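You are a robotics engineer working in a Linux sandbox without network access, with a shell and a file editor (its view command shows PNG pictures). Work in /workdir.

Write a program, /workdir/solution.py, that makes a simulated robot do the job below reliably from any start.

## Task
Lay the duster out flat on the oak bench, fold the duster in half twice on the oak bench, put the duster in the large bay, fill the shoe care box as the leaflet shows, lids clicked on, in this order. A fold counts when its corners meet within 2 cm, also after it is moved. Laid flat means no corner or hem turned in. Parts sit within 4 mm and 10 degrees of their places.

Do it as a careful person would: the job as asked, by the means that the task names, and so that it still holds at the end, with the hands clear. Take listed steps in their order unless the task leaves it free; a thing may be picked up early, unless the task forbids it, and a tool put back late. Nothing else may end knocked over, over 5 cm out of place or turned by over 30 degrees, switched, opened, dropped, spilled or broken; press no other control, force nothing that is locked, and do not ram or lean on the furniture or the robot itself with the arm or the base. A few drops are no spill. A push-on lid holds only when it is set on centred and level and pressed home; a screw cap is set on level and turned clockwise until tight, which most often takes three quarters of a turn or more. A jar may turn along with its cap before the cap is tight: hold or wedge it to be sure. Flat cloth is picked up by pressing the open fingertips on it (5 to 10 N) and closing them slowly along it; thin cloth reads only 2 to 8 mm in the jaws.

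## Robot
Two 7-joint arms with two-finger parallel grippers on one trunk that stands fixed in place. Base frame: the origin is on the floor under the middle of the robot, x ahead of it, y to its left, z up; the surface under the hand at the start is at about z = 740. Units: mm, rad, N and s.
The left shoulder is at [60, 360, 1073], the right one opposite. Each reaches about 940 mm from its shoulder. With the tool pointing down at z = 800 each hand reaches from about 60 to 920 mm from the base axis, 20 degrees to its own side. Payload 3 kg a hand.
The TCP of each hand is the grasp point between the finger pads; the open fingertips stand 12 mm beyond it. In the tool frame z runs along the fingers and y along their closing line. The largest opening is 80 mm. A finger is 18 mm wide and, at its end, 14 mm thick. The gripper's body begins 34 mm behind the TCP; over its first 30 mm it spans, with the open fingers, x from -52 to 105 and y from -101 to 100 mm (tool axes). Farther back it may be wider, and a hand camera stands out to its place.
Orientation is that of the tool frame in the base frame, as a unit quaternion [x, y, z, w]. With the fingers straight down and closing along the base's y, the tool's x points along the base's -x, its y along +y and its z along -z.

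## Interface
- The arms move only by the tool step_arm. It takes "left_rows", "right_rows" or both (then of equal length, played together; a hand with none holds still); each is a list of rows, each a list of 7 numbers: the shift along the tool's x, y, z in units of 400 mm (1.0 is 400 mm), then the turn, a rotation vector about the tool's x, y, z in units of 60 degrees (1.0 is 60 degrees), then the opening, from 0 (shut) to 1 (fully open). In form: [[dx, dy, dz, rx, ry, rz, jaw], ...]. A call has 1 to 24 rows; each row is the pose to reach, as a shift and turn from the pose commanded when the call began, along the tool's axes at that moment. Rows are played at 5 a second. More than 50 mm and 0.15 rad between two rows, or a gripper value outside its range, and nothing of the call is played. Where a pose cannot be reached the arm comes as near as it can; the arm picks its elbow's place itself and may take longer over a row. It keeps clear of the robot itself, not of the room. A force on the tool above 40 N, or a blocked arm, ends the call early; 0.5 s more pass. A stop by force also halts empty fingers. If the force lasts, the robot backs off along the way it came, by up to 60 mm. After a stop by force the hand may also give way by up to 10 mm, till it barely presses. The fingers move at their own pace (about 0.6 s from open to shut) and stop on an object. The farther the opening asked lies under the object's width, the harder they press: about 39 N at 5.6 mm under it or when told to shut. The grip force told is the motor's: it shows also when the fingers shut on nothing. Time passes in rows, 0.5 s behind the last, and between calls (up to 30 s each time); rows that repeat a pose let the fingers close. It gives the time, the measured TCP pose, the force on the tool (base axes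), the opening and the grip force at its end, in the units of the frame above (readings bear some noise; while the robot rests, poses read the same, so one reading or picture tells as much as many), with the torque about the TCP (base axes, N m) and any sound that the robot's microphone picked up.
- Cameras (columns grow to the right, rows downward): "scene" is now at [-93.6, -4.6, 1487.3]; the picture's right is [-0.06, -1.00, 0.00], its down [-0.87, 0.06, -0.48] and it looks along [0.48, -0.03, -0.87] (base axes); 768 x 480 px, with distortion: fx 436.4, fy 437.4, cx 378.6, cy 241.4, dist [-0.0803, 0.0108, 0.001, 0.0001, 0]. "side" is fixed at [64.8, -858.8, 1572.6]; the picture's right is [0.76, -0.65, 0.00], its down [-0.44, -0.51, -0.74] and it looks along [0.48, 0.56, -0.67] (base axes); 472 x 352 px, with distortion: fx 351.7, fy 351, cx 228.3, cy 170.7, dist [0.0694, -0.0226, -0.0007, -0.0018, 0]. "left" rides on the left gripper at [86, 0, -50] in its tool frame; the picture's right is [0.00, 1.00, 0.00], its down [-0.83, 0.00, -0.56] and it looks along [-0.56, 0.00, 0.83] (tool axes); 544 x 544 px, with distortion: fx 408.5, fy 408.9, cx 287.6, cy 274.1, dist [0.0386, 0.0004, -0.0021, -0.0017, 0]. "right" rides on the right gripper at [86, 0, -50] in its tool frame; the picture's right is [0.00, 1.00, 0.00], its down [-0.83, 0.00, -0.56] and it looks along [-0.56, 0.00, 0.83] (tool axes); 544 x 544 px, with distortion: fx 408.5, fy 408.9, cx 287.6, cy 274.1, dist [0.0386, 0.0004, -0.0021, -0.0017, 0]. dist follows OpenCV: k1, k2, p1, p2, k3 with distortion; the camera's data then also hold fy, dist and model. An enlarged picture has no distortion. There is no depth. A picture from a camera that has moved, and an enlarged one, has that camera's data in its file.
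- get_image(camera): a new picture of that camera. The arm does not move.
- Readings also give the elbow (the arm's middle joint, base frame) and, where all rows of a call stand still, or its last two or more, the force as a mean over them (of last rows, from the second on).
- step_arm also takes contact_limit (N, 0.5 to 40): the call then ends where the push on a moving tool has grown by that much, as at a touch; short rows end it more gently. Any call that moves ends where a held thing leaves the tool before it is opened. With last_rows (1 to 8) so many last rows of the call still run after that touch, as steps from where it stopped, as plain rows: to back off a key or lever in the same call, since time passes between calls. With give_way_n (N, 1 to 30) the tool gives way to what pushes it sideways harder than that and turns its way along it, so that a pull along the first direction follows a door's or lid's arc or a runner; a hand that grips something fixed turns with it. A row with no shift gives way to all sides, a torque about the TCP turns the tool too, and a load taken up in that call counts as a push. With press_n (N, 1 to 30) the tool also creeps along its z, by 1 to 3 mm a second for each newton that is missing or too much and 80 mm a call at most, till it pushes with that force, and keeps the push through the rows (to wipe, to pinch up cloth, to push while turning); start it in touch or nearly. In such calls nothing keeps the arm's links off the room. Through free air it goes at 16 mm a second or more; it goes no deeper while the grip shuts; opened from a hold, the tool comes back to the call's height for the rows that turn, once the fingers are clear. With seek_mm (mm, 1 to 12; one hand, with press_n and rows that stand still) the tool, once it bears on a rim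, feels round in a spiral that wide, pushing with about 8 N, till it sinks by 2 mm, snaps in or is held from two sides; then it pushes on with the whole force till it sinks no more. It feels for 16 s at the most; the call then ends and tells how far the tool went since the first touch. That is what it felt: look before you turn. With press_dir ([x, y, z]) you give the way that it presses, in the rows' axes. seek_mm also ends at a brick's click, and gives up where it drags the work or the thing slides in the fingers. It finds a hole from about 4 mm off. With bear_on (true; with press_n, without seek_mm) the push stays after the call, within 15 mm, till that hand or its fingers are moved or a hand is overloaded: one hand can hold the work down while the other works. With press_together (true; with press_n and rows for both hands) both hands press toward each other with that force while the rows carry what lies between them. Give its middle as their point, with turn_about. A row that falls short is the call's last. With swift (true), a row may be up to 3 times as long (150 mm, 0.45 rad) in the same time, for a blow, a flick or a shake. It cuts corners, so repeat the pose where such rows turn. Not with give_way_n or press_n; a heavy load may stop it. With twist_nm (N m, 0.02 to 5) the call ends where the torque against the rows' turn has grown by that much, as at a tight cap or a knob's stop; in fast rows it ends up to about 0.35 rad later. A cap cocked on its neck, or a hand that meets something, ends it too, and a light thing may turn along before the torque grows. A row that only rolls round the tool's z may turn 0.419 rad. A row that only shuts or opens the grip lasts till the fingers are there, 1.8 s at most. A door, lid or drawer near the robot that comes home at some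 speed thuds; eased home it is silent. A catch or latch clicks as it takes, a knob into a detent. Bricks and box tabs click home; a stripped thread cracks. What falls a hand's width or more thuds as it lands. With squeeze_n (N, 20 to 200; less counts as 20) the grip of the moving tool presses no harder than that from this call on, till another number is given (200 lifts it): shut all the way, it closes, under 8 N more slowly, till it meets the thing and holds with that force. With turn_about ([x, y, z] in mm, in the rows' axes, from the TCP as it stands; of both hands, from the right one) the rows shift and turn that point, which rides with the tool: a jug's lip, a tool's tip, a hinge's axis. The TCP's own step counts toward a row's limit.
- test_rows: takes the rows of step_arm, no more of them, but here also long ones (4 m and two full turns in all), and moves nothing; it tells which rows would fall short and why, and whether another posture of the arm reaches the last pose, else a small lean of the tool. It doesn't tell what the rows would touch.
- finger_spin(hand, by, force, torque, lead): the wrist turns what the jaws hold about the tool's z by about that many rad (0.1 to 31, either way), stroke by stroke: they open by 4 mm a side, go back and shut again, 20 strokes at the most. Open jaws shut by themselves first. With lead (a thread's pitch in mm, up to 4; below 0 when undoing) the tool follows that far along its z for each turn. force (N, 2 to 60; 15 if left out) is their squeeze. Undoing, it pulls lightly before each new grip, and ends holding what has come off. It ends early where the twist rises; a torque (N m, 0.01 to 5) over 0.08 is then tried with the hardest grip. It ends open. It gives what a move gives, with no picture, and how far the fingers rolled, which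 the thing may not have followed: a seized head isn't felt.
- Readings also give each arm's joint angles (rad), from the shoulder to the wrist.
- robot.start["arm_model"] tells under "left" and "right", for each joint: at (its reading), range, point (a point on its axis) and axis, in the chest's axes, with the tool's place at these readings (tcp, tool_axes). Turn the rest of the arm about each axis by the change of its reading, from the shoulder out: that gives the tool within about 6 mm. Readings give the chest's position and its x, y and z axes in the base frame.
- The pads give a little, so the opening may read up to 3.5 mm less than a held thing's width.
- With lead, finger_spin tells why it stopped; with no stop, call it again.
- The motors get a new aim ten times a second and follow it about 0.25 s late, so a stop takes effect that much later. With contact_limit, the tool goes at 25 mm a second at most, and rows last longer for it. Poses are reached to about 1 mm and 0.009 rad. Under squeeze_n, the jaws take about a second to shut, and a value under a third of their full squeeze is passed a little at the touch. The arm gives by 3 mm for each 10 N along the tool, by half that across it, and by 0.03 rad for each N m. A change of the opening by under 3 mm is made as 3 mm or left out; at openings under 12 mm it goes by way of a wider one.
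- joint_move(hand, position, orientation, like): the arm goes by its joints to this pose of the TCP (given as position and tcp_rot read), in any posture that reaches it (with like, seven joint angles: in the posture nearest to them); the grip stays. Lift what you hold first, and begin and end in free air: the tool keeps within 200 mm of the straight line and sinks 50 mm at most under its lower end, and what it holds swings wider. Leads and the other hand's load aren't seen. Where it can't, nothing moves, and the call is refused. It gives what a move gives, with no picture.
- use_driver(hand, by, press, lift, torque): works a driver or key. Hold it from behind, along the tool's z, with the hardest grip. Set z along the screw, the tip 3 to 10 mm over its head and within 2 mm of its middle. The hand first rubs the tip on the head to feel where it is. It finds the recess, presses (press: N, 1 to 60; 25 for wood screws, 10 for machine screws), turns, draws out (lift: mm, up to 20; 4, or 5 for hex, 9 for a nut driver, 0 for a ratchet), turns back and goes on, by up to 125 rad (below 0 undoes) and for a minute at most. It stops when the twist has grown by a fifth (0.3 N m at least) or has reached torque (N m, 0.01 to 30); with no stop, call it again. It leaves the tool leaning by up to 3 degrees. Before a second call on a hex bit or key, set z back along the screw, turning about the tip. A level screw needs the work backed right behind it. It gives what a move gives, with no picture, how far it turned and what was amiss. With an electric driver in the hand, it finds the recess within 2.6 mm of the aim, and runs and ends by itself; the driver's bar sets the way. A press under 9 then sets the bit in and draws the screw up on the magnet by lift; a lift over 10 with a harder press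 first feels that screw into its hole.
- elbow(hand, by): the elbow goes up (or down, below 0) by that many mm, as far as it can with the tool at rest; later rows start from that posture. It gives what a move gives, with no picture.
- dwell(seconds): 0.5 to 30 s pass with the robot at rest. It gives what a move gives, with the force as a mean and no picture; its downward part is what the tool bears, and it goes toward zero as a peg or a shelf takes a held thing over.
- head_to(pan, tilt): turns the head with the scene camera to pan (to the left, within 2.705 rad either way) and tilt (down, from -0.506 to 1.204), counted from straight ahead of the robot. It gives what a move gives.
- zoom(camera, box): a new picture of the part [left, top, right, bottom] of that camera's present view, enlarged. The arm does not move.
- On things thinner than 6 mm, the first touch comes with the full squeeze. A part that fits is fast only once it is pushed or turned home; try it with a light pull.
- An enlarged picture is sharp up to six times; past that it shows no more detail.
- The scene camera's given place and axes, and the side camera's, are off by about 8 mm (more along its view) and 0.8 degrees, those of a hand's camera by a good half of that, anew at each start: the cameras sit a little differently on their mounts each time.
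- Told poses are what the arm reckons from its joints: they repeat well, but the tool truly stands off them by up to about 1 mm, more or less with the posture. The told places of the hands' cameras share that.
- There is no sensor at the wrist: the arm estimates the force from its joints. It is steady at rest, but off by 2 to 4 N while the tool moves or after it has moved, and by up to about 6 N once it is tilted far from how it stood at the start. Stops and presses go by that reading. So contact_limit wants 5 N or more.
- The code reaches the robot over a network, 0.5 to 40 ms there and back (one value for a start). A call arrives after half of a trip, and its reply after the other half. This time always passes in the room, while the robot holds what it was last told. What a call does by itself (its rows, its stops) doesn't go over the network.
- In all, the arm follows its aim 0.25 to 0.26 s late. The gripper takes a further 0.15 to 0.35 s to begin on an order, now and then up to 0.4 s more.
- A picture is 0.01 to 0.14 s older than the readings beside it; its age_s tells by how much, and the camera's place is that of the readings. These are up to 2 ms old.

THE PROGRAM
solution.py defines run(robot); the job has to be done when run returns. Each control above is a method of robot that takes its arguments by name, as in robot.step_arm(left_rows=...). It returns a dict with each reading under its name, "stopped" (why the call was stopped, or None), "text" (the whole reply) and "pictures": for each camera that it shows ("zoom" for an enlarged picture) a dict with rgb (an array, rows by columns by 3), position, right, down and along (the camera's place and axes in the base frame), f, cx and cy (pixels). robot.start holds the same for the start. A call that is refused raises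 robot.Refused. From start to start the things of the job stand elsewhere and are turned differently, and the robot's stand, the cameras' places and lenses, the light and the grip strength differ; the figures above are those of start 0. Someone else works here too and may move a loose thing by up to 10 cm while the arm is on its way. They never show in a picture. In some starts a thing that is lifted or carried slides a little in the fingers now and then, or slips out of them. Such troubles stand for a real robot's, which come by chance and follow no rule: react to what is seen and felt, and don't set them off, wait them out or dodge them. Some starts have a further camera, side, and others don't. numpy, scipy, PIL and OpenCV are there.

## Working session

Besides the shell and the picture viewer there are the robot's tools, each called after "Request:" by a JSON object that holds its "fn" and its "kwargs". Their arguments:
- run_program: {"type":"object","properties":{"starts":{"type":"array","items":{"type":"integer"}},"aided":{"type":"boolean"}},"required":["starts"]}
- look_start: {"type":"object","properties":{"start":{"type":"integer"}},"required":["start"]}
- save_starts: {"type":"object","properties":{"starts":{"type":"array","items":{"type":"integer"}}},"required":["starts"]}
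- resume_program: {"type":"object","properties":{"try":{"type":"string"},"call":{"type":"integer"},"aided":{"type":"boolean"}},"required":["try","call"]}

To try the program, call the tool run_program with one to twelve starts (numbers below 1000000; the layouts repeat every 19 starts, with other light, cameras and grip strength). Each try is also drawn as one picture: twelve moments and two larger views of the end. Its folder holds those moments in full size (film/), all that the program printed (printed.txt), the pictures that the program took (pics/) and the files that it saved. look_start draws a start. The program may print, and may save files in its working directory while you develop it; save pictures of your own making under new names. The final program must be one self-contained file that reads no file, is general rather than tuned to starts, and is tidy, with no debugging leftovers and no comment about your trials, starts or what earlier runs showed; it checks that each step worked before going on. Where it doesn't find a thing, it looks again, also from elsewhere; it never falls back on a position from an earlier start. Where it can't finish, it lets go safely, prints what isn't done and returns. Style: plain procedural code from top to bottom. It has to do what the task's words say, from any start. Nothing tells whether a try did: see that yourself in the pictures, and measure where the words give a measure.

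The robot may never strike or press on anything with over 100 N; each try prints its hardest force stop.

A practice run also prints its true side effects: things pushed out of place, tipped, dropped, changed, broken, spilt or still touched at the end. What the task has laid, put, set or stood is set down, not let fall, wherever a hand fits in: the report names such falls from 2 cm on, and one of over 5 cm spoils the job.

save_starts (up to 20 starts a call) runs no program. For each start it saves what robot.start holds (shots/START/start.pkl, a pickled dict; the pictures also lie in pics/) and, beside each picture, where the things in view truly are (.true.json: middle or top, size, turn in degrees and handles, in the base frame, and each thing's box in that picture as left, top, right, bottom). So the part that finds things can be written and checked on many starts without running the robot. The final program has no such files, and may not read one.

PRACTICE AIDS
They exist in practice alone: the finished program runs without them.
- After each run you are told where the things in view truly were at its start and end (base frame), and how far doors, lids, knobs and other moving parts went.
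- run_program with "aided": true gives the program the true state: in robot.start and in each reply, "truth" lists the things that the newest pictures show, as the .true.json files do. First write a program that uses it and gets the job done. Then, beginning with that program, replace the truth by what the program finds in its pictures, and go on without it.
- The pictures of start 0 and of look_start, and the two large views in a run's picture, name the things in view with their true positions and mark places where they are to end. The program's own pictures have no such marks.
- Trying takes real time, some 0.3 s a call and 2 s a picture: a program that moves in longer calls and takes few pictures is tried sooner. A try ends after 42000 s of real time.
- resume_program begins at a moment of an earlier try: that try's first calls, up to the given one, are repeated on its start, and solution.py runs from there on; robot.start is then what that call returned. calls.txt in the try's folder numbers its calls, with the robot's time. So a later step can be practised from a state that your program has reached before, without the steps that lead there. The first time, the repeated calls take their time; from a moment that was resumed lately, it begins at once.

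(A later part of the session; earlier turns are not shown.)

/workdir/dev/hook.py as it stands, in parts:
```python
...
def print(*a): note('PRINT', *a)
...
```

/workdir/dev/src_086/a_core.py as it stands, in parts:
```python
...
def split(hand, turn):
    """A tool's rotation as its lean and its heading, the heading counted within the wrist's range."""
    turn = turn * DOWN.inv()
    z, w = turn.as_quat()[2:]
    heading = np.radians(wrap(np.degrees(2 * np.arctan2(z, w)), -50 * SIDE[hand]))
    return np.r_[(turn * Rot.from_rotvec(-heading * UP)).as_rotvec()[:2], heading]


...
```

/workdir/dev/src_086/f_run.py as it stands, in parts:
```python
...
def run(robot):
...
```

```bash
cd /workdir; diff dev/src_084/d_work.py src/d_work.py | grep -v "^---" | cut -c1-170 | head -150; sed -n '/pressing/,$p' runs/086_start605/log.txt | cut -c1-200 | head -60
```

```text
4a5,8
> ALL_LAYERS = [(20, 18.5, 2.6), (29, 18, 2.6)]  # tries at the crest of the second fold: see take_by_fold
> ANY_LAYER = [(20, 18.5, 0.6), (24, 17, 0.6)]
> 
> 
159c163
<             note('trouble', trouble)
>             print('Trying again:', trouble)
195,196c199,201
<             if all(p is not None for p in corners.values()) and pinch(
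<                     {hand: (p + (12 + deeper) * unit(way) + 15 * unit(inward[hand]), turns[hand]) for hand, p in corners.items()}):
>             grips = {hand: (p + (12 + deeper) * unit(way) + 15 * unit(inward[hand]), turns[hand])
>                      for hand, p in corners.items() if p is not None}
>             if len(grips) == 2 and pinch(grips):
199c204
<             note('trouble', trouble)
>             print('Trying again:', trouble)
271a277,288
> def gather(openings):
>     """Takes the pressing fingers of hands through these openings."""
>     play({hand: [(position(hand), now.turn[hand], jaw) for jaw in jaws] for hand, jaws in openings.items()},
>          press_n=8, squeeze_n=60)
> 
> 
> def clamp(hand, height):
>     """Raises the nearly closed fingers along a pleat and shuts them on it."""
>     move(hand, at(position(hand), BENCH + height), None, max(13, opening(hand)))
>     stay([hand], 3, 0, squeeze_n=60)
> 
> 
275c292
<     way, width, v = strip.yaw, strip.sides[1::2].mean(), variant() % 2
>     way, width = strip.yaw, strip.sides[1::2].mean()
278c295,296
<     touch_down({hand: (middle + half * unit(way + 90 * SIDE[hand]), facing(way - 90 * SIDE[hand], pitch)) for hand in HANDS}, 80, 19)
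>     grips = {hand: (middle + half * unit(way + 90 * SIDE[hand]), facing(way - 90 * SIDE[hand], pitch)) for hand in HANDS}
>     touch_down(grips, 80, 19)
284,291c302,307
<     play({hand: [(position(hand), now.turn[hand], jaw) for jaw in (80, 48)] for hand in HANDS}, press_n=8, squeeze_n=60)
<     for hand, jaws, z in (('left', (48, 13), 28), ('right', (48, 48, 13), (28, 34)[v])):
<         play({hand: [(position(hand), now.turn[hand], jaw) for jaw in jaws]}, press_n=8, squeeze_n=60)
<         move(hand, at(position(hand), BENCH + z), None, max(13, opening(hand)))
<         stay([hand], 3, 0, squeeze_n=60)
<         if hand == 'left':
<             move(hand, at(position(hand), BENCH + 60), step=12)
<             note_keep('r', picture('right'))
>     gather({'left': (80, 13), 'right': (80, 48)})
>     clamp('left', 28)
>     move('left', at(position('left'), BENCH + 60), step=12)
>     note_keep('r', picture('right'))
>     gather({'right': (48, 48, 13)})
>     clamp('right', 34)
320,328c336,344
<     """Draws the folded duster a little way by its fold, which pulls the slack out of its lowest layer."""
<     if take_by_fold(packet):
<         p, turn = position('right'), facing(packet.yaw - 90)
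<         if variant() // 2 % 2:
<             way = [(at(p, BENCH + z), turn, None) for z in (90, 175)]
<             way += [(q, drawn_back(q, facing(90)), None) for x, z in ((-28, 175), (-28, 95), (0, 78), (60, 65), (160, 45), (220, 22))
<                     for q in [np.array([now.edge + x, p[1], BENCH + z])]]
<         else:
<             way = [(at(p - s * unit(packet.yaw), BENCH + z), turn, None) for s, z in ((10, 50), (40, 78), (80, 72), (110, 48), (135, 22))]
>     """Hangs the folded duster from its fold and draws it onto the bench once more, which pulls the slack out of its layers."""
>     if take_by_fold(packet, ALL_LAYERS[::1 - 2 * (variant() % 2)]):
>         p = position('right')
>         way = [(at(p, BENCH + z), facing(packet.yaw - 90), None) for z in (90, 175)]
> 
>         # It comes down with a drift toward its first fold, so that the lowest corner is stroked outward, not under.
>         for x, y, z in ((-28, 0, 175), (-28, 0, 95), (0, 0, 78), (60, 4, 65), (160, 29, 45), (220, 32, 22)):
>             q = np.array([now.edge + x, p[1] + y, BENCH + z])
>             way.append((q, drawn_back(q, facing(90)), None))
339c355
<     for _ in range(0):
>     for _ in range(2):
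343c359
<             note('trouble', trouble)
>             print('Trying again:', trouble)
370,371c386,390
< def take_by_fold(packet):
<     """Pinches the crest of the second fold: the inner finger stays on the cloth while the outer one comes to it."""
> def take_by_fold(packet, tries):
>     """Pinches the crest of the second fold: the inner finger stays on the cloth while the outer one comes to it.
> 
>     Each try gives how far inside the crest that finger stands, the hand's height and the least thickness that will do.
>     """
373c392
<     for inner, deeper in ((20, None), (None, 0), (None, 3), (None, 6)):
>     for inner, height, least in tries:
376c395
<         note_keep('r', pic)
>         note_keep('r', pic); note('try', inner, _cloth())
382,393c401,408
<         crest = crossing(line, (crest, unit(way)))
<         turn = rolled(facing(way - 90), way + 180, 3.5)
<         if inner:
<             steps = np.linspace(inner + 8, 13, 4)
<             touch_down({'right': (crest + (inner - steps[0] / 2) * unit(way), turn)}, steps[0], 18.5)
<             p = position('right')
<             note('on crest', p[2], force('right')[2])
<             rows = [(p + (steps[0] - shift) / 2 * unit(way), now.turn['right'], jaw)
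<                     for shift, jaw in zip(np.repeat(steps, 2)[1:], np.repeat(steps, 2)[2:])]
<             play({'right': rows + [(p + (steps[0] - 6) / 2 * unit(way), now.turn['right'], 13)]}, squeeze_n=60)
<         else:
<             touch_down({'right': (crest + (8 + deeper) * unit(way), turn)}, 30 + 2 * deeper, 20 - deeper * 0.7)
>         crest, steps = crossing(line, (crest, unit(way))), np.linspace(inner + 8, 13, 4)
>         grip = crest + (inner - steps[0] / 2) * unit(way), rolled(facing(way - 90), way + 180, 98 / steps[0])
>         touch_down({'right': grip}, steps[0], height)
>         p = position('right')
>         note('on crest', p[2], force('right')[2])
>         rows = [(p + (steps[0] - shift) / 2 * unit(way), now.turn['right'], jaw)
>                 for shift, jaw in zip(np.repeat(steps, 2)[1:], np.repeat(steps, 2)[2:])]
>         play({'right': rows + [(p + (steps[0] - 6) / 2 * unit(way), now.turn['right'], 13)]}, squeeze_n=60)
395c410
<         if pinched(['right'], 0.6):
>         if pinched(['right'], least):
410d424
<     note('WALLS', spot_bay(close_up(now.box, 260)), now.box)
426c440
<         if take_by_fold(packet):
>         if take_by_fold(packet, ALL_LAYERS[::1 - 2 * (variant() // 2 % 2)] + ANY_LAYER):
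111|157 pressing [[755.5,3.2],[756.0,5.7]]
120|175 pinched [[left,[432.9,14.5,799.9],3.4],[right,[432.1,-88.3,770.0],4.4]]
123|180 hang [T[-23,-3,52],3[1,-18,41],2[10,-4,39],B[21,-9,52]]
123|180 [3.4,4.2]
125|184 @landed SPREAD 17/17[[-13,1,0],[-2,2,3],[4,5,1]] z741
128|194 regrip 5.5
131|202 untwisted left [-0.03,-0.27,-0.01,2.3,-0.01,1.1,-0.04]
136|207 SPREAD 18/18[[-13,0,0],[4,5,3],[5,5,1]] z741 [[155,149,158,144],4,185]
138|212 try 20 SPREAD 18/18[[-13,0,0],[4,5,3],[5,5,1]] z741
138|212 spine [-9.4,-0.79,0.00] -360.2
140|214 on crest 758.7 1.2
142|219 pinched [[right,[424.9,18.3,758.0],2.1]]
145|222 try 29 SPREAD 18/18[[-13,0,0],[2,6,3],[5,5,1]] z741
145|222 spine [-7.5,-0.63,0.00] -359.0
147|224 on crest 757.3 0.40
150|233 pinched [[right,[409.8,17.3,757.5],2.3]]
155|239 SPREAD 18/18[[-14,-1,0],[1,6,3],[3,5,1]] z741 [[154,150,158,145],4,187]
158|246 slide from 755.5 7.7 -103.9
162|256 untwisted right [-0.02,-0.26,-0.02,2.3,-0.01,1.1,-0.04]
165|256 SPREAD 19/19[[-14,0,0],[0,6,3],[4,6,1]] z741 [[149,152,151,145],7,83]
167|260 try 29 SPREAD 19/19[[-14,0,0],[0,6,3],[4,6,1]] z741
167|260 spine [0.27,2.1,0.00] -0.21
169|262 on crest 758.4 0.60
171|267 pinched [[right,[479.6,-185.6,758.1],1.9]]
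174|270 try 20 SPREAD 18/18[[-13,0,0],[0,5,3],[4,6,1]] z741
174|270 spine [2.0,15.3,0.00] 0.86
176|274 on crest 759.2 -3.2
178|277 pinched [[right,[478.7,-178.8,759.0],2.1]]
181|280 try 20 SPREAD 18/18[[-14,1,0],[0,6,3],[4,6,1]] z741
181|280 spine [0.87,6.8,0.00] 0.69
183|282 on crest 758.2 -1.3
185|288 pinched [[right,[480.8,-172.1,758.2],2.1]]
187|288 crest [T[59,125,1],3[57,139,1],2[51,142,2],B[52,138,4]]
189|290 place 64 score 0.34 moved [1.1,-0.69,0.00,-0.17] true-est [-1.1,0.73]
190|293 drawn 2.1 [-0.29,-66.0,20.4]
194|298 bay SPREAD 19/19[[-13,-1,-3],[-17,-5,1],[0,3,1]] z752 [-76.3,-101.7] [105.3,95.8]
196|300 bay SPREAD 19/19[[-13,-1,-3],[-17,-5,1],[0,3,1]] z752 [-76.0,-78.5] [105.4,93.3]
199|303 bay SPREAD 19/19[[-13,-1,-3],[-17,-5,1],[0,3,1]] z752 [-73.8,-78.2] [82.1,86.7]
199|303 CLOTH DONE
199|303 END real 2466.3
```

```bash
cd /workdir; for s in 605 597 1012 574 1024 602; do echo $s $(grep -h " try " runs/086_start$s/log.txt | head -1 | cut -c1-12) $(grep -h "spine\|on crest" runs/086_start$s/log.txt | head -2 | cut -d' ' -f2- | tr '\n' ' ') $(grep -h "pinched" runs/086_start$s/log.txt | sed -n '5p' | cut -c1-70); ls runs/086_start$s/my_*.pkl | sed 's/.*my_//;s/.pkl//' | tr '\n' ' '; echo; done; cat dev/pics.py; sed -n '/LEAN \[/,$p' runs/086_start1012/log.txt | cut -c1-200;  sed -n '/LEAN \[/,$p' runs/086_start1015/log.txt | cut -c1-200
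```

```text
605 138|212 try spine [-9.4,-0.79,0.00] -360.2 on crest 758.7 1.2 120|175 pinched [[left,[432.9,14.5,799.9],3.4],[right,[432.1,-88.3,770
029s 032l 038s 041r 058s 060l 061r 069s 071l 072r 078l 079r 082l 083r 098s 108s 116r 123r 125r 136s 138r 145r 155s 165s 167r 174r 181r 187r 194s 196s 199s 
597 128|202 try spine [-9.9,-0.32,0.00] -359.5 on crest 758.1 0.70 132|214 pinched [[right,[426.7,32.4,758.7],1.7]]
029s 032l 038s 041r 058s 060l 061r 068l 069r 072l 073r 088s 098s 106r 113r 115r 126s 128r 135r 142r 145r 151s 161s 163r 169r 176s 
1012 125|195 try spine [-7.8,-0.66,0.00] -362.8 on crest 758.8 2.4 129|202 pinched [[right,[472.8,89.8,758.5],4.0]]
028s 031l 037s 040r 057s 059l 060r 066l 067r 070l 071r 086s 095s 103r 109r 111r 123s 125r 131r 134r 139s 149s 151r 157r 164s 166s 169s 199p 202q 
574 125|188 try spine [-6.4,-0.86,0.00] -361.6 on crest 759.1 1.1 129|200 pinched [[right,[477.4,58.8,759.1],4.0]]
028s 031l 037s 040r 057s 059l 060r 066l 067r 070l 071r 086s 095s 103r 109r 111r 123s 125r 131r 134r 139s 149s 151r 158r 160b 165s 167s 170s 
1024 125|201 try spine [-8.9,-1.4,0.00] -361.9 on crest 758.9 -0.80 129|209 pinched [[right,[474.7,66.7,759.5],3.8]]
028s 031l 037s 040r 057s 059l 060r 066l 067r 070l 071r 086s 095s 103r 109r 111r 123s 125r 131r 134r 139s 149s 151r 158r 160b 165s 
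602 125|200 try spine [-12.6,0.34,0.00] -352.1 on crest 757.9 0.50 130|214 pinched [[right,[475.3,28.6,759.6],6.1]]
028s 031l 037s 040r 057s 059l 060r 066l 067r 070l 071r 086s 095s 103r 109r 111r 123s 125r 132r 135r 140s 150s 152r 158r 165s 
# usage: pics.py px cols run_start:name,name ...   (names like 045l; a bare letter or * pattern is globbed)
exec(open('/workdir/dev/off.py').read())
W, cols = int(sys.argv[1]), int(sys.argv[2]); ims = []
for arg in sys.argv[3:]:
    d, names = arg.split(':'); run, k = d.split('_'); fs = sorted(glob.glob(f'runs/{run}_start{k}/my_*.pkl'))
    sel = []
    for n in names.split(','):
        if '~' in n: a, b = n.split('~'); sel += fs[int(a or 0):int(b) if b else None]
        else: sel.append(fs[int(n)] if int(n) < len(fs) else None)
    for f in sel:
        if f is None: ims.append(np.zeros((W, W, 3), np.uint8)); continue
        p = load(f); t = things(p, 'duster') if p.get('truth') else []; im = p['rgb'][:, :, ::-1].copy()
        if im.shape[0] != im.shape[1]:
            if t:
                uv = project(p, np.array(t[0]['own_corners'] + t[0]['corners'])); (x0, y0), (x1, y1) = uv.min(0), uv.max(0)
                s = int(max(x1 - x0, y1 - y0) + 60); im = cv2.getRectSubPix(im, (s, s), (float(x0 + x1) / 2, float(y0 + y1) / 2))
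            else: im = im[:, 144:624]
        im = cv2.resize(im, (W, W), interpolation=cv2.INTER_AREA if im.shape[0] > W else cv2.INTER_CUBIC)
        cv2.putText(im, f'{k}:{fs.index(f)}:{f[-8:-4]}', (3, 14), 0, 0.5, (255, 255, 0), 1, cv2.LINE_AA); ims.append(im)
mont('tmp/m.png', ims, cols, W)
199|293 LEAN [[tin,black],[tin,brown],[tin,cream],[lid,black],[lid,cream],[brush,brown],[dauber,black],[dauber,cream],[55 lid,brown]] [[[598.0,384.0,750.0],0],[[557.0,-190.0,766.0],53],[[605.0,458.0,7
199|293 grip right [55 lid,brown] [83.4,0,0,71] 2.6 [83.4,0,0,61] 2.7
202|298 heights 768.3 [0.07,0.27,0.28,0.34,0.35,0.26,0.15,0.13,-0.01,-0.07,-0.16,-0.16,-0.19]
202|298 seen 55 lid 10 0 score 0.35 moved [-2.0,-1.9,0.00,-0.91] true-est [1.0,-2.7,23.7] tilt 53
202|298 LEAN laid False None [[[598.0,384.0,750.0],0],[[557.0,-190.0,766.0],53],[[605.0,458.0,750.0],0]]
202|298 END real 2402.5
213|315 LEAN [[tin,black],[tin,brown],[lid,black],[lid,brown],[lid,cream],[brush,brown],[dauber,cream],[dauber,black],[55 tin,cream]] [[[467.0,229.0,755.0],0],[[479.0,378.0,755.0],0],[[474.0,-259.0,76
213|315 grip right [55 tin,cream] [79.4,0,0,67] 12.8 [79.4,0,0,57] 13.0
216|320 heights 772.9 [0.09,0.13,0.27,0.32,0.37,0.29,0.30,0.26,0.19,0.04,-0.00,-0.07,-0.13]
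216|320 seen 55 tin 10 0 score 0.41 moved [7.4,0.31,0.00,-2.7] true-est [-8.7,-9.6,23.1] tilt 50
218|322 seen 55 tin 4 0 score 0.30 moved [-5.2,-3.9,0.00,-0.28] true-est [-3.6,-5.7,23.1] tilt 50
220|326 gripped 50.5 [-0.04,-0.75,-0.53]
223|332 set down [0.30,0.60,-0.20] [-1.0,-0.50,2.6] 50.5
227|338 search [tin,cream] [541.3,-23.0,761.0,0.00] [[0.85,tin,[548.7,-52.7,761.0,0.00]]] [true-est [0.34,-0.30,0.00] tilt 0]
227|338 LEAN laid True [548.7,-52.7,761.0,0.00] [[[467.0,229.0,755.0],0],[[479.0,378.0,755.0],0],[[549.0,-53.0,751.0],0]]
227|338 END real 2675.1
```

```bash
cd /workdir; python3 dev/pics.py 380 5 086_605:16,17,18,19,20 086_597:13,14,15,16,17 086_1012:13,14,15,16,17 086_602:13,14,15,16,17
```

```text
(no output)
```

View /workdir/tmp/m.png

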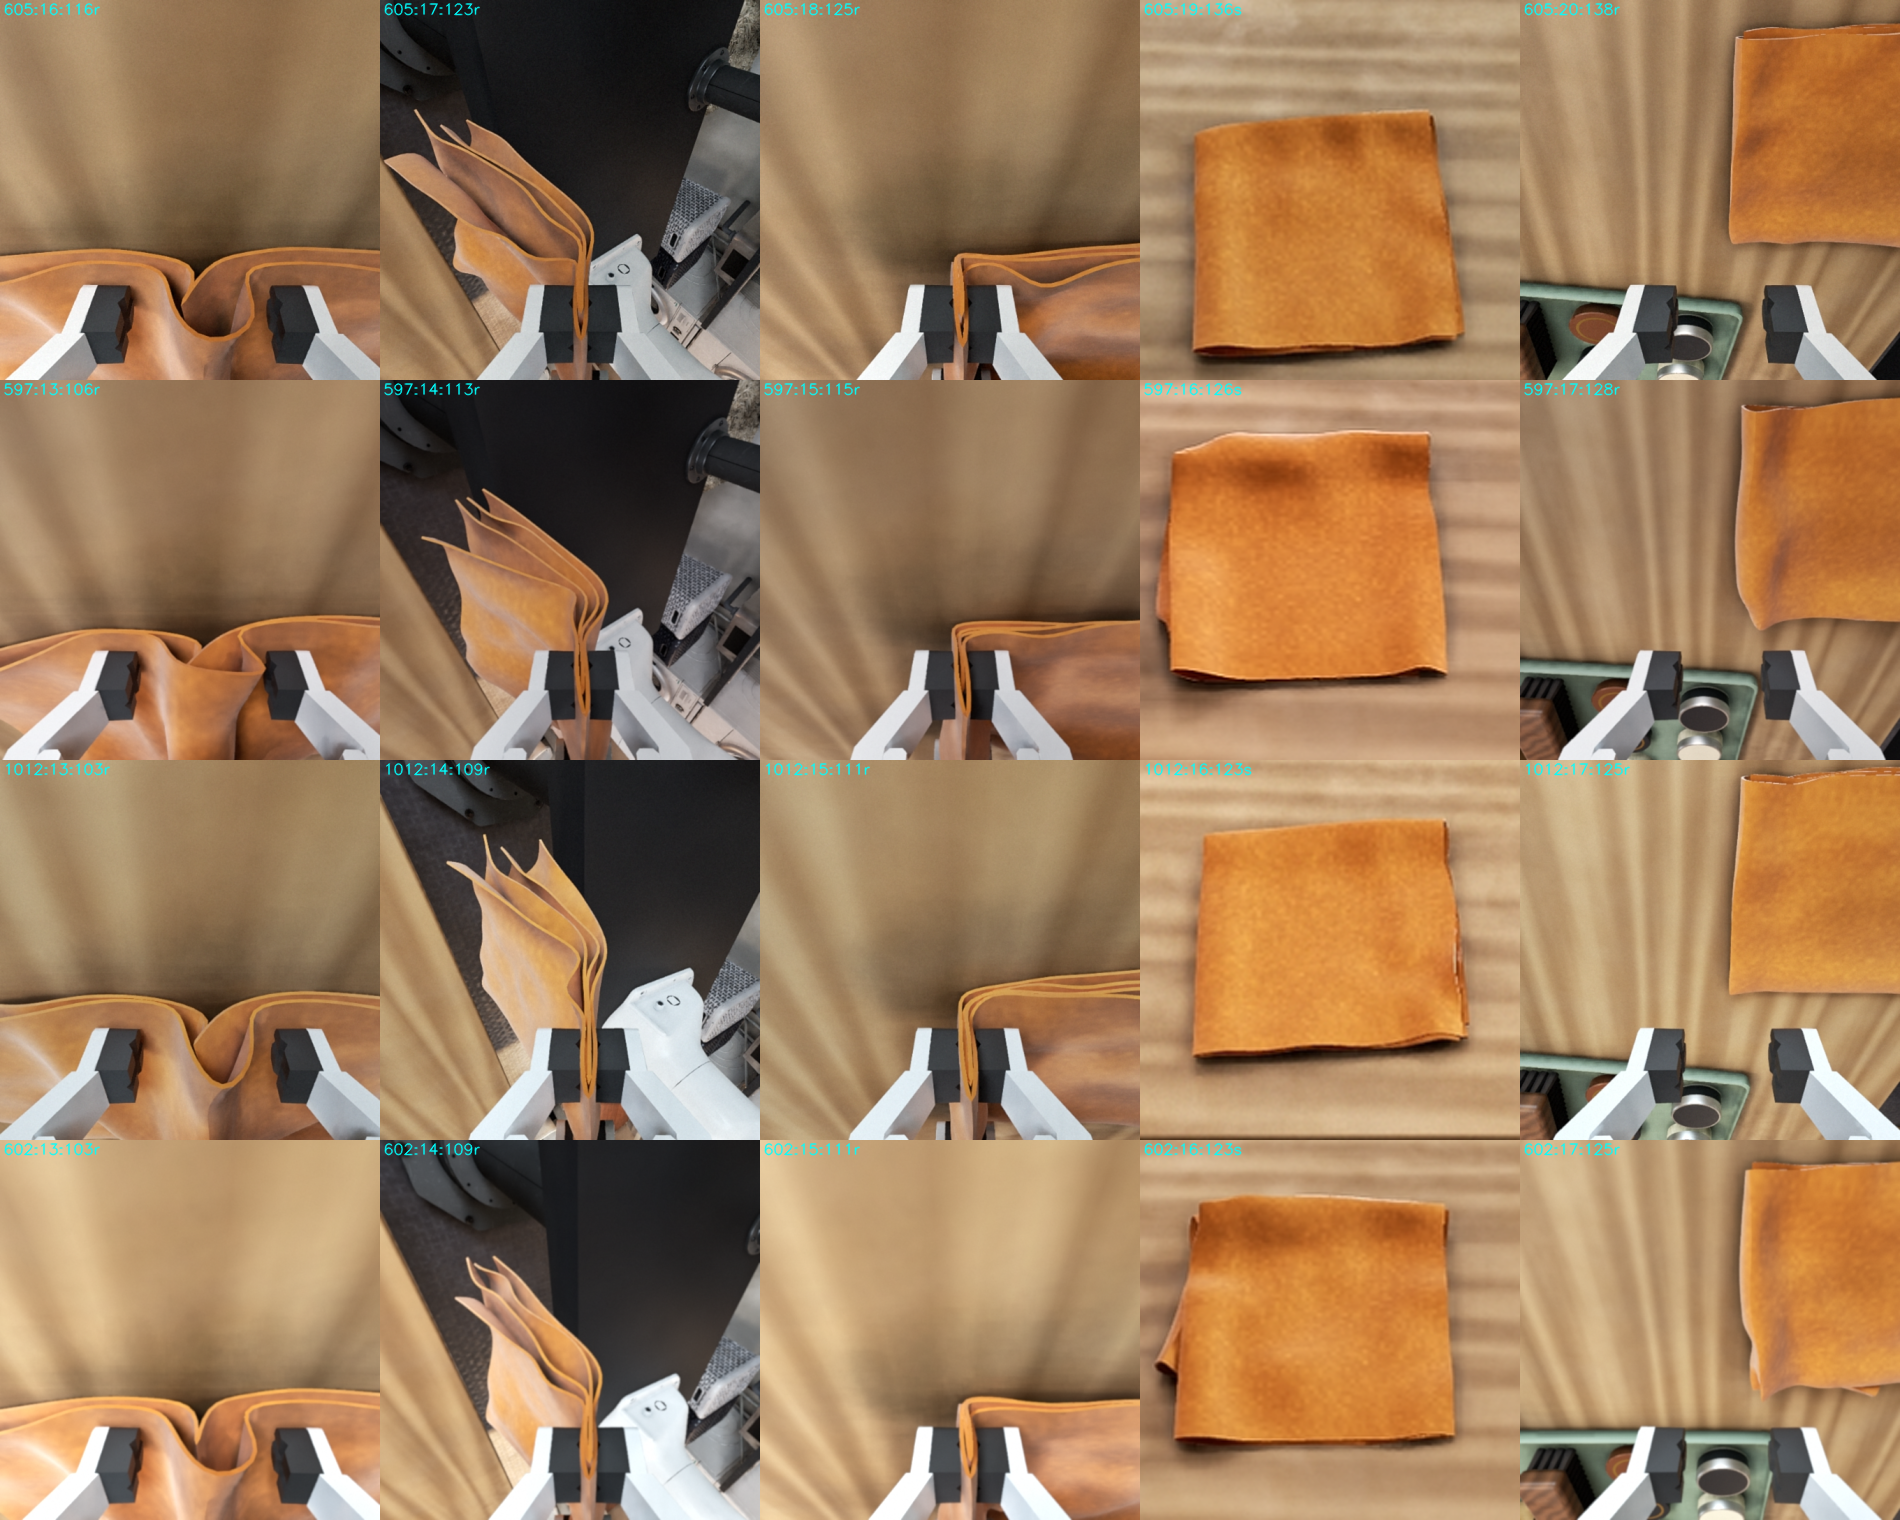

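```bash
cd /workdir; for r in 083 084 086; do for d in runs/${r}_start*; do s=${d##*start}; python3 - "$d" <<'EOF'
import sys,re
L=open(sys.argv[1]+'/log.txt').read().split('\n')
i=next((k for k,l in enumerate(L) if ' hang [' in l),None)
if i is None: sys.exit()
pin=[l for l in L[:i] if 'pinched' in l][-1]
pr=[l for l in L[:i] if 'pressing' in l][-1]
M=[l for l in L[:i] if ' M ' in l][-1]
f1=[l for l in L[:i] if 'FOLD1' in l][-1]
lan=[l for l in L[i:] if '@landed' in l][0]
print(sys.argv[1][5:].replace('start',''), re.sub(r'.*FOLD1 ','',f1)[:66], 'M',M.split('true-est')[1][1:-1].split(',')[:2], re.findall(r'\],([\d.]+)\]',pin), L[i].split('hang')[1], re.sub(r'.*SPREAD ','',lan)[:42])
EOF
done; done | tr -d "'" | cut -c1-230
```

```text
083_551 L[1,6,13] R[-1,-1,2][741,741] [[294,148,301,149],7,0] M [2.] [4.2, 5.3]  [T[7,-19,60],3[36,-27,58],2[39,-22,58],B[48,-23,66]] 10/10[[-8,1,-2],[1,0,1],[2,2,1]] z743
083_552 L[3,7,13] R[11,-5,0][741,741] [[292,147,307,149],11,-1] M [1.] [5.0, 5.1]  [T[-29,18,63],3[-14,-6,52],2[3,-4,55],B[-2,-13,68]] 17/17[[-8,3,-2],[-12,-5,-2],[2,4,2]] z743
083_553 L[0,13,13] R[-4,8,5][741,741] [[296,146,299,149],9,0] M [1.] [3.8, 6.1]  [T[-1,-4,53],3[12,-21,49],2[20,-18,53],B[30,-17,57]] 13/13[[-12,3,-1],[0,-1,3],[0,-1,1]] z742
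083_554 L[3,7,13] R[-1,-1,1][741,741] [[293,145,300,151],9,1] M [1.] [4.2, 4.6]  [T[-30,5,68],3[-20,-13,63],2[-9,-15,70],B[9,-18,72]] 15/15[[-15,3,0],[-1,-2,3],[-4,-3,0]] z741
083_555 L[6,7,12] R[8,-10,0][741,741] [[298,149,300,147],9,-1] M [-1.] [4.0, 4.3]  [T[-10,-2,50],3[4,-14,48],2[14,-6,42],B[20,-20,60]] 18/18[[-3,1,-1],[-3,-10,-1],[9,3,3]] z742
083_556 L[5,8,13] R[1,0,2][741,741] [[297,145,300,150],7,1] M [1.] [4.2, 4.8]  [T[-40,4,75],3[-19,-6,67],2[-9,-2,65],B[1,-19,73]] 51/51[[-35,34,0],[5,2,2],[3,3,1]] z741
083_557 L[-1,5,12] R[-3,5,4][741,741] [[291,146,303,149],8,0] M [1.] [3.7, 4.8]  [T[-8,-11,60],3[18,-12,40],2[24,-5,42],B[36,-13,56]] 22/21[[-18,-7,0],[-8,-4,2],[1,3,2]] z741
083_558 L[0,6,16] R[-2,-1,1][741,741] [[293,146,296,149],7,1] M [1.] [5.0, 4.7]  [T[-22,-6,67],3[-4,-26,62],2[32,-21,62],B[54,-26,77]] 19/18[[-14,-1,-4],[2,5,2],[2,8,0]] z745
083_560 L[4,8,13] R[-5,-1,1][741,741] [[293,144,302,151],10,0] M [2.] [4.8, 6.2]  [T[4,-12,56],3[15,-23,53],2[21,-17,53],B[26,-22,60]] 13/13[[-8,-2,-1],[1,0,2],[3,4,1]] z742
083_562 L[5,9,13] R[0,-2,1][741,741] [[295,144,302,151],8,0] M [0.2] [3.9, 5.1]  [T[-36,-8,74],3[2,-35,71],2[20,-30,75],B[39,-34,84]] 18/17[[-16,3,0],[1,0,3],[0,2,2]] z741
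083_563 L[4,15,13] R[4,-2,1][741,741] [[293,147,304,149],8,-1] M [0.9] [4.3, 6.5]  [T[-2,0,57],3[4,-19,53],2[26,-13,55],B[39,-25,77]] 22/22[[-13,13,0],[-17,-9,0],[-2,3,2]] z741
083_566 L[5,8,13] R[1,-4,0][741,741] [[295,145,300,150],10,-1] M [0.1] [3.8, 4.5]  [T[-50,-4,75],3[9,-21,62],2[18,-20,70],B[31,-17,72]] 17/17[[-17,0,-1],[-4,-4,2],[-5,-3,0]] z742
084_570 L[-5,0,13] R[-5,-1,1][741,741] [[293,146,298,150],4,1] M [1.] [3.9, 4.1]  [T[-25,-16,70],3[-8,-24,54],2[0,-17,59],B[34,-27,65]] 23/23[[-20,-4,0],[2,0,2],[2,4,2]] z741
084_571 L[4,9,7] R[-3,6,4][751,741] [[289,149,308,148],14,0] M [1.] [3.3, 4.6]  [T[-35,6,53],3[-31,-11,52],2[-17,-10,49],B[-2,-13,50]] 17/16[[-8,2,0],[8,0,4],[6,2,0]] z741
084_572 L[1,6,13] R[-3,4,1][741,741] [[293,144,301,152],10,1] M [3.] [5.1, 4.6]  [T[0,-24,54],3[24,-22,51],2[31,-21,55],B[40,-23,60]] 18/18[[-12,-1,0],[5,4,3],[5,4,1]] z741
084_573 L[-1,5,13] R[-5,0,1][741,741] [[294,146,303,150],11,1] M [3.] [4.3, 4.7]  [T[-3,-12,44],3[12,-24,39],2[14,-20,45],B[21,-26,51]] 10/10[[-10,0,-1],[-2,1,3],[-2,3,2]] z742
084_574 L[-1,7,15] R[2,-1,1][741,741] [[288,145,307,154],10,-1] M [-1.] [10.6, 5.8]  [T[-10,3,55],3[4,-11,48],2[9,-13,54],B[15,-19,67]] 19/19[[-6,4,-2],[-13,-14,-2],[-5,-10,-2]] 
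084_575 L[0,7,12] R[-1,2,6][741,741] [[295,146,300,149],6,0] M [2.] [4.3, 4.3]  [T[4,-16,61],3[27,-23,50],2[27,-18,56],B[40,-18,59]] 16/16[[-15,-4,0],[0,-1,3],[-1,1,2]] z741
084_576 L[0,6,12] R[-3,3,2][741,741] [[296,147,298,150],6,0] M [0.8] [3.8, 5.1]  [T[-1,-16,56],3[23,-26,53],2[25,-18,52],B[39,-17,60]] 12/12[[-7,2,-1],[3,1,1],[5,4,1]] z742
084_577 L[2,7,13] R[-4,-1,1][741,741] [[295,146,298,151],7,0] M [0.6] [5.5, 4.8]  [T[5,-15,48],3[24,-28,49],2[28,-18,49],B[44,-26,62]] 14/14[[-10,2,-1],[-1,3,2],[3,6,1]] z742
084_579 L[0,6,13] R[-6,2,1][741,741] [[295,144,299,150],8,1] M [3.] [5.0, 4.2]  [T[13,-20,59],3[33,-23,50],2[35,-20,56],B[48,-24,62]] 23/23[[-21,0,0],[2,1,3],[-1,3,2]] z741
084_581 L[4,6,13] R[-2,-5,0][741,741] [[290,147,303,150],8,0] M [0.8] [5.8, 3.6]  [T[-12,13,30],3[1,3,27],2[8,12,26],B[18,-3,35]] 15/15[[-7,-1,-1],[-1,-3,0],[5,8,2]] z742
084_582 L[3,10,13] R[-3,5,3][741,741] [[287,148,303,148],9,3] M [3.] [3.7, 4.8]  [T[-19,-8,64],3[-7,-27,64],2[4,-21,63],B[26,-31,69]] 12/12[[-9,3,-1],[2,0,3],[3,2,2]] z742
084_585 L[1,6,13] R[-4,0,1][741,741] [[294,144,300,152],11,1] M [3.] [4.0, 5.0]  [T[-16,-19,49],3[0,-24,46],2[2,-19,47],B[8,-22,50]] 14/14[[-11,-2,-2],[0,-2,0],[2,2,1]] z743
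086_1012 L[1,7,13] R[0,-1,1][741,741] [[291,145,300,150],8,0] M [1.] [4.0, 5.0]  [T[-10,-24,62],3[13,-30,54],2[20,-21,54],B[40,-24,62]] 13/13[[-10,0,-2],[1,2,2],[2,5,1]] z743
086_1015 L[0,6,12] R[-4,3,1][741,741] [[293,146,298,149],7,1] M [2.] [4.0, 4.2]  [T[-3,-6,55],3[11,-18,43],2[27,-14,52],B[32,-20,58]] 16/16[[-16,-4,0],[-1,-1,3],[-3,0,2]] z741
086_1024 L[-1,3,13] R[-3,-2,1][741,741] [[295,146,299,150],8,1] M [2.] [3.8, 4.6]  [T[-12,-17,52],3[7,-23,46],2[10,-16,49],B[24,-23,57]] 10/9[[-6,1,-1],[2,1,2],[3,4,2]] z742
086_1025 L[4,8,13] R[0,1,2][741,741] [[291,146,302,150],10,0] M [1.] [4.0, 4.8]  [T[1,-14,46],3[10,-28,47],2[27,-24,50],B[41,-26,60]] 13/13[[-9,0,-1],[1,2,3],[3,4,1]] z742
086_574 L[2,10,12] R[-3,5,4][741,741] [[296,148,305,150],9,0] M [1.] [4.0, 4.8]  [T[-7,-6,48],3[3,-24,47],2[24,-23,51],B[39,-25,58]] 12/11[[-8,2,-1],[2,-2,4],[2,-1,1]] z742
086_575 L[0,6,12] R[-8,3,3][741,741] [[294,146,299,149],7,0] M [2.] [3.8, 4.4]  [T[-7,-16,51],3[1,-25,49],2[19,-22,52],B[35,-28,58]] 15/15[[-4,2,-1],[11,1,2],[7,4,1]] z742
086_597 L[2,7,11] R[-5,-2,1][742,741] [[290,146,305,150],12,-1] M [-0.3] [4.1, 4.6]  [T[-14,-6,64],3[13,-10,46],2[17,-14,57],B[25,-18,61]] 18/18[[-16,-5,0],[-3,-17,0],[-4,-11,0]] z7
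086_599 L[-1,9,12] R[2,0,5][741,741] [[296,147,300,151],5,0] M [1.] [4.0, 4.7]  [T[-16,-8,56],3[7,-29,53],2[9,-23,56],B[33,-26,63]] 12/9[[-6,5,-1],[1,1,8],[3,3,1]] z742
086_602 L[2,11,13] R[-4,6,4][741,741] [[295,146,303,151],9,0] M [1.] [3.4, 4.9]  [T[-9,12,46],3[5,-9,41],2[7,-5,43],B[18,-9,48]] 30/30[[-10,13,0],[5,-13,1],[5,-9,0]] z741
086_603 L[1,6,10] R[-4,2,1][744,741] [[293,147,298,149],7,1] M [1.] [4.3, 4.8]  [T[13,-19,53],3[32,-24,49],2[36,-15,49],B[50,-21,61]] 14/13[[-8,0,-1],[3,3,2],[4,6,2]] z742
086_605 L[0,8,12] R[1,3,2][741,741] [[293,146,300,149],6,-1] M [-0.5] [3.4, 4.4]  [T[-23,-3,52],3[1,-18,41],2[10,-4,39],B[21,-9,52]] 17/17[[-13,1,0],[-2,2,3],[4,5,1]] z741
086_607 L[5,16,12] R[1,1,2][741,741] [[295,147,302,150],8,0] M [1.] [3.8, 4.6]  [T[-9,2,48],3[7,-21,44],2[32,-17,50],B[41,-21,62]] 19/19[[-11,12,0],[-6,-6,3],[-1,-1,1]] z741
```

```bash
cd /workdir; nproc; for d in runs/086_start*; do echo $d $(tail -1 $d/log.txt | cut -c1-40) $(stat -c '%y' $d/state_0*.pkl | head -1 | cut -c12-19) $(stat -c '%y' $d/log.txt | cut -c12-19) $(stat -c '%y' $d/film.png | cut -c12-19); done; for d in runs/085_start*; do echo $d $(stat -c '%y' $d/film.png | cut -c12-19) $(wc -l < $d/calls.txt); done; for d in runs/08[0-2]_* runs/07[5-9]_*; do echo $d $(tail -1 $d/log.txt | cut -c1-40); done
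```

```text
2
runs/086_start1012 202|298 END real 2402.5 11:24:10 12:01:02 00:00:00
runs/086_start1015 227|338 END real 2675.1 11:24:13 12:05:35 00:00:00
runs/086_start1024 165|265 END real 2369.2 11:24:12 12:00:29 00:00:00
runs/086_start1025 211|317 END real 2433.4 11:25:07 12:02:45 00:00:00
runs/086_start574 170|264 END real 2335.2 11:24:33 12:01:05 00:00:00
runs/086_start575 184|279 END real 2372.3 11:23:26 12:00:28 00:00:00
runs/086_start597 176|285 END real 2492.8 11:24:54 12:03:44 00:00:00
runs/086_start599 184|277 END real 2402.4 11:25:06 12:02:15 00:00:00
runs/086_start602 165|264 END real 2282.8 11:24:18 11:59:00 00:00:00
runs/086_start603 186|275 END real 2379.8 11:25:08 12:01:52 00:00:00
runs/086_start605 199|303 END real 2466.3 11:24:09 12:02:07 00:00:00
runs/086_start607 185|282 END real 2378.0 11:25:07 12:01:49 00:00:00
runs/085_start1007 00:00:00 477
runs/085_start1008 00:00:00 472
runs/085_start1011 00:00:00 553
runs/085_start1012 00:00:00 495
runs/085_start1015 00:00:00 477
runs/085_start1017 00:00:00 410
runs/085_start1019 00:00:00 497
runs/085_start1020 00:00:00 469
runs/085_start1021 00:00:00 473
runs/085_start1023 00:00:00 502
runs/085_start1024 00:00:00 151
runs/085_start1025 00:00:00 271
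runs/080_start517 16|163 END real 180.1
runs/081_start517 26|186 END real 538.0
runs/082_start517 26|190 END real 552.5
runs/075_start517 12|157 END real 1061.8
runs/076_start517 11|160 END real 211.5
runs/077_start517 10|159 END real 156.7
runs/078_start517 12|157 END real 108.5
runs/079_start517 14|167 END real 184.6
```

```bash
cd /workdir; cat > tmp/g5.py <<'EOF'
import sys,re,glob,json
import numpy as np
rows=[]
for d in sorted(glob.glob('runs/08[346]_start*')):
    L=open(d+'/log.txt').read().split('\n')
    i=next((k for k,l in enumerate(L) if ' hang [' in l),None)
    if i is None: continue
    M=float([l for l in L[:i] if ' M ' in l][-1].split('true-est')[1])
    f1=[l for l in L[:i] if 'FOLD1' in l][-1]
    n=lambda s:[float(x) for x in re.findall(r'-?\d+\.?\d*',s)]
    f=n(f1.split('FOLD1')[1]); pr=n([l for l in L[:i] if 'pressing' in l][-1].split('pressing')[1])
    lan=n([l for l in L[i:] if '@landed' in l][0].split('SPREAD')[1])
    h=[n(x[1:]) for x in re.findall(r'[TB23]\[[^\]]*\]',L[i].split('hang')[1])]
    pin=n([l for l in L[:i] if 'pinched' in l][-1].split('pinched')[1])
    rows.append((M,d[5:].replace('start',''),f[:2],f[3:5],f[8:12],f[13],pr,pin[3],pin[7],round(pin[0]-pin[4],1),(h[1][1]+h[2][1])/2,lan[0],lan[2:4],lan[5:7],lan[8:10]))
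for r in sorted(rows): print(*[str(x).replace('.0','').replace(' ','') for x in r])
EOF
python3 tmp/g5.py
```

```text
-1.5 083_555 [6,7] [8,-10] [298,149,300,147] -1 [755.9,8.8,756.1,7.2] 4 4.3 2.4 -10 18 [-3,1] [-3,-10] [9,3]
-1.1 084_574 [-1,7] [2,-1] [288,145,307,154] -1 [755.1,7.3,756.2,7.6] 10.6 5.8 1 -12 19 [-6,4] [-13,-14] [-5,-10]
-0.56 086_605 [0,8] [1,3] [293,146,300,149] -1 [755.5,3.2,756,5.7] 3.4 4.4 0.8 -11 17 [-13,1] [-2,2] [4,5]
-0.37 086_597 [2,7] [-5,-2] [290,146,305,150] -1 [755.5,7.3,756,7.8] 4.1 4.6 1.6 -12 18 [-16,-5] [-3,-17] [-4,-11]
0.19 083_566 [5,8] [1,-4] [295,145,300,150] -1 [755.5,8.6,756.2,9.9] 3.8 4.5 1.7 -20.5 17 [-17,0] [-4,-4] [-5,-3]
0.22 083_562 [5,9] [0,-2] [295,144,302,151] 0 [755.4,5.8,756.2,11.5] 3.9 5.1 -0.1 -32.5 18 [-16,3] [1,0] [0,2]
0.65 084_577 [2,7] [-4,-1] [295,146,298,151] 0 [755.5,10.2,756.4,4.4] 5.5 4.8 -0.4 -23 14 [-10,2] [-1,3] [3,6]
0.82 084_576 [0,6] [-3,3] [296,147,298,150] 0 [755.5,5.4,756,8] 3.8 5.1 0.3 -22 12 [-7,2] [3,1] [5,4]
0.82 084_581 [4,6] [-2,-5] [290,147,303,150] 0 [755.4,7.8,756.2,9.1] 5.8 3.6 -2.4 7.5 15 [-7,-1] [-1,-3] [5,8]
0.93 083_563 [4,15] [4,-2] [293,147,304,149] -1 [755.5,9.9,756.9,6.9] 4.3 6.5 1.2 -16 22 [-13,13] [-17,-9] [-2,3]
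1 084_571 [4,9] [-3,6] [289,149,308,148] 0 [755.7,8.3,756.5,7.7] 3.3 4.6 -0.5 -10.5 17 [-8,2] [8,0] [6,2]
1.1 083_558 [0,6] [-2,-1] [293,146,296,149] 1 [756,3.1,756.4,7.2] 5 4.7 -2.6 -23.5 19 [-14,-1] [2,5] [2,8]
1.1 086_1012 [1,7] [0,-1] [291,145,300,150] 0 [755.5,7,755.7,9.2] 4 5 1.4 -25.5 13 [-10,0] [1,2] [2,5]
1.2 083_552 [3,7] [11,-5] [292,147,307,149] -1 [755.4,7.8,756.1,7.4] 5 5.1 1 -5 17 [-8,3] [-12,-5] [2,4]
1.2 083_557 [-1,5] [-3,5] [291,146,303,149] 0 [755.2,3.6,756,7.9] 3.7 4.8 -1.6 -8.5 22 [-18,-7] [-8,-4] [1,3]
1.2 086_599 [-1,9] [2,0] [296,147,300,151] 0 [755.2,13.3,756.2,6.2] 4 4.7 -0.1 -26 12 [-6,5] [1,1] [3,3]
1.3 086_607 [5,16] [1,1] [295,147,302,150] 0 [755.4,9,756.2,7.4] 3.8 4.6 0.5 -19 19 [-11,12] [-6,-6] [-1,-1]
1.5 083_554 [3,7] [-1,-1] [293,145,300,151] 1 [755.8,8.6,756.6,7.5] 4.2 4.6 -1.4 -14 15 [-15,3] [-1,-2] [-4,-3]
1.5 086_574 [2,10] [-3,5] [296,148,305,150] 0 [755.5,8.7,756.2,7.2] 4 4.8 -0.4 -23.5 12 [-8,2] [2,-2] [2,-1]
1.6 083_556 [5,8] [1,0] [297,145,300,150] 1 [755.3,7.7,755.5,8.4] 4.2 4.8 -1.3 -4 51 [-35,34] [5,2] [3,3]
1.6 086_1025 [4,8] [0,1] [291,146,302,150] 0 [755.6,7.3,756.1,8] 4 4.8 -1.4 -26 13 [-9,0] [1,2] [3,4]
1.8 083_553 [0,13] [-4,8] [296,146,299,149] 0 [755.3,7.1,755.7,8.1] 3.8 6.1 -1.4 -19.5 13 [-12,3] [0,-1] [0,-1]
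1.8 084_570 [-5,0] [-5,-1] [293,146,298,150] 1 [755.7,5.3,756.1,5.8] 3.9 4.1 -1.7 -20.5 23 [-20,-4] [2,0] [2,4]
1.9 086_602 [2,11] [-4,6] [295,146,303,151] 0 [755.4,7.8,756.3,6.7] 3.4 4.9 -0.7 -7 30 [-10,13] [5,-13] [5,-9]
1.9 086_603 [1,6] [-4,2] [293,147,298,149] 1 [755.4,12.9,756.4,8.2] 4.3 4.8 -1.4 -19.5 14 [-8,0] [3,3] [4,6]
2 084_575 [0,7] [-1,2] [295,146,300,149] 0 [754.9,7.4,755.9,6.8] 4.3 4.3 -0.1 -20.5 16 [-15,-4] [0,-1] [-1,1]
2 086_1024 [-1,3] [-3,-2] [295,146,299,150] 1 [755.5,5.8,755.9,7.9] 3.8 4.6 -0.8 -19.5 10 [-6,1] [2,1] [3,4]
2 086_575 [0,6] [-8,3] [294,146,299,149] 0 [755.1,7.9,756.1,4.4] 3.8 4.4 0.4 -23.5 15 [-4,2] [11,1] [7,4]
2.4 083_551 [1,6] [-1,-1] [294,148,301,149] 0 [755.5,2.3,756,7.8] 4.2 5.3 -0.1 -24.5 10 [-8,1] [1,0] [2,2]
2.8 083_560 [4,8] [-5,-1] [293,144,302,151] 0 [755.7,7.7,756.1,8.1] 4.8 6.2 -0.6 -20 13 [-8,-2] [1,0] [3,4]
2.9 086_1015 [0,6] [-4,3] [293,146,298,149] 1 [755.4,4.3,756,6.7] 4 4.2 -0.5 -16 16 [-16,-4] [-1,-1] [-3,0]
3 084_585 [1,6] [-4,0] [294,144,300,152] 1 [755.6,6,756.2,8.8] 4 5 -1.3 -21.5 14 [-11,-2] [0,-2] [2,2]
3.5 084_579 [0,6] [-6,2] [295,144,299,150] 1 [755.3,5.7,756,7.9] 5 4.2 -1.8 -21.5 23 [-21,0] [2,1] [-1,3]
3.6 084_572 [1,6] [-3,4] [293,144,301,152] 1 [755.4,7.5,756.5,7.4] 5.1 4.6 -2.4 -21.5 18 [-12,-1] [5,4] [5,4]
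3.8 084_573 [-1,5] [-5,0] [294,146,303,150] 1 [755.5,5.9,756,6.5] 4.3 4.7 -2.5 -22 10 [-10,0] [-2,1] [-2,3]
3.9 084_582 [3,10] [-3,5] [287,148,303,148] 3 [756,9.1,755.6,8.5] 3.7 4.8 -5.2 -24 12 [-9,3] [2,0] [3,2]
```

```bash
cd /workdir; python3 - <<'EOF'
import glob,subprocess
args=[]
for s in (597,602,605,607,1015,1012,1024,1025,574,575,599,603):
    fs=sorted(glob.glob(f'runs/086_start{s}/my_*.pkl'))
    L=open(f'runs/086_start{s}/log.txt').read().split('\n')
    c=int([l for l in L if 'pressing' in l][0].split('|')[0])
    k=[i for i,f in enumerate(fs) if int(f[-8:-5])>c][0]
    args.append(f'086_{s}:{k-1},{k}')
subprocess.run(['python3','dev/pics.py','320','6']+args)
EOF
```

```text
(no output)
```

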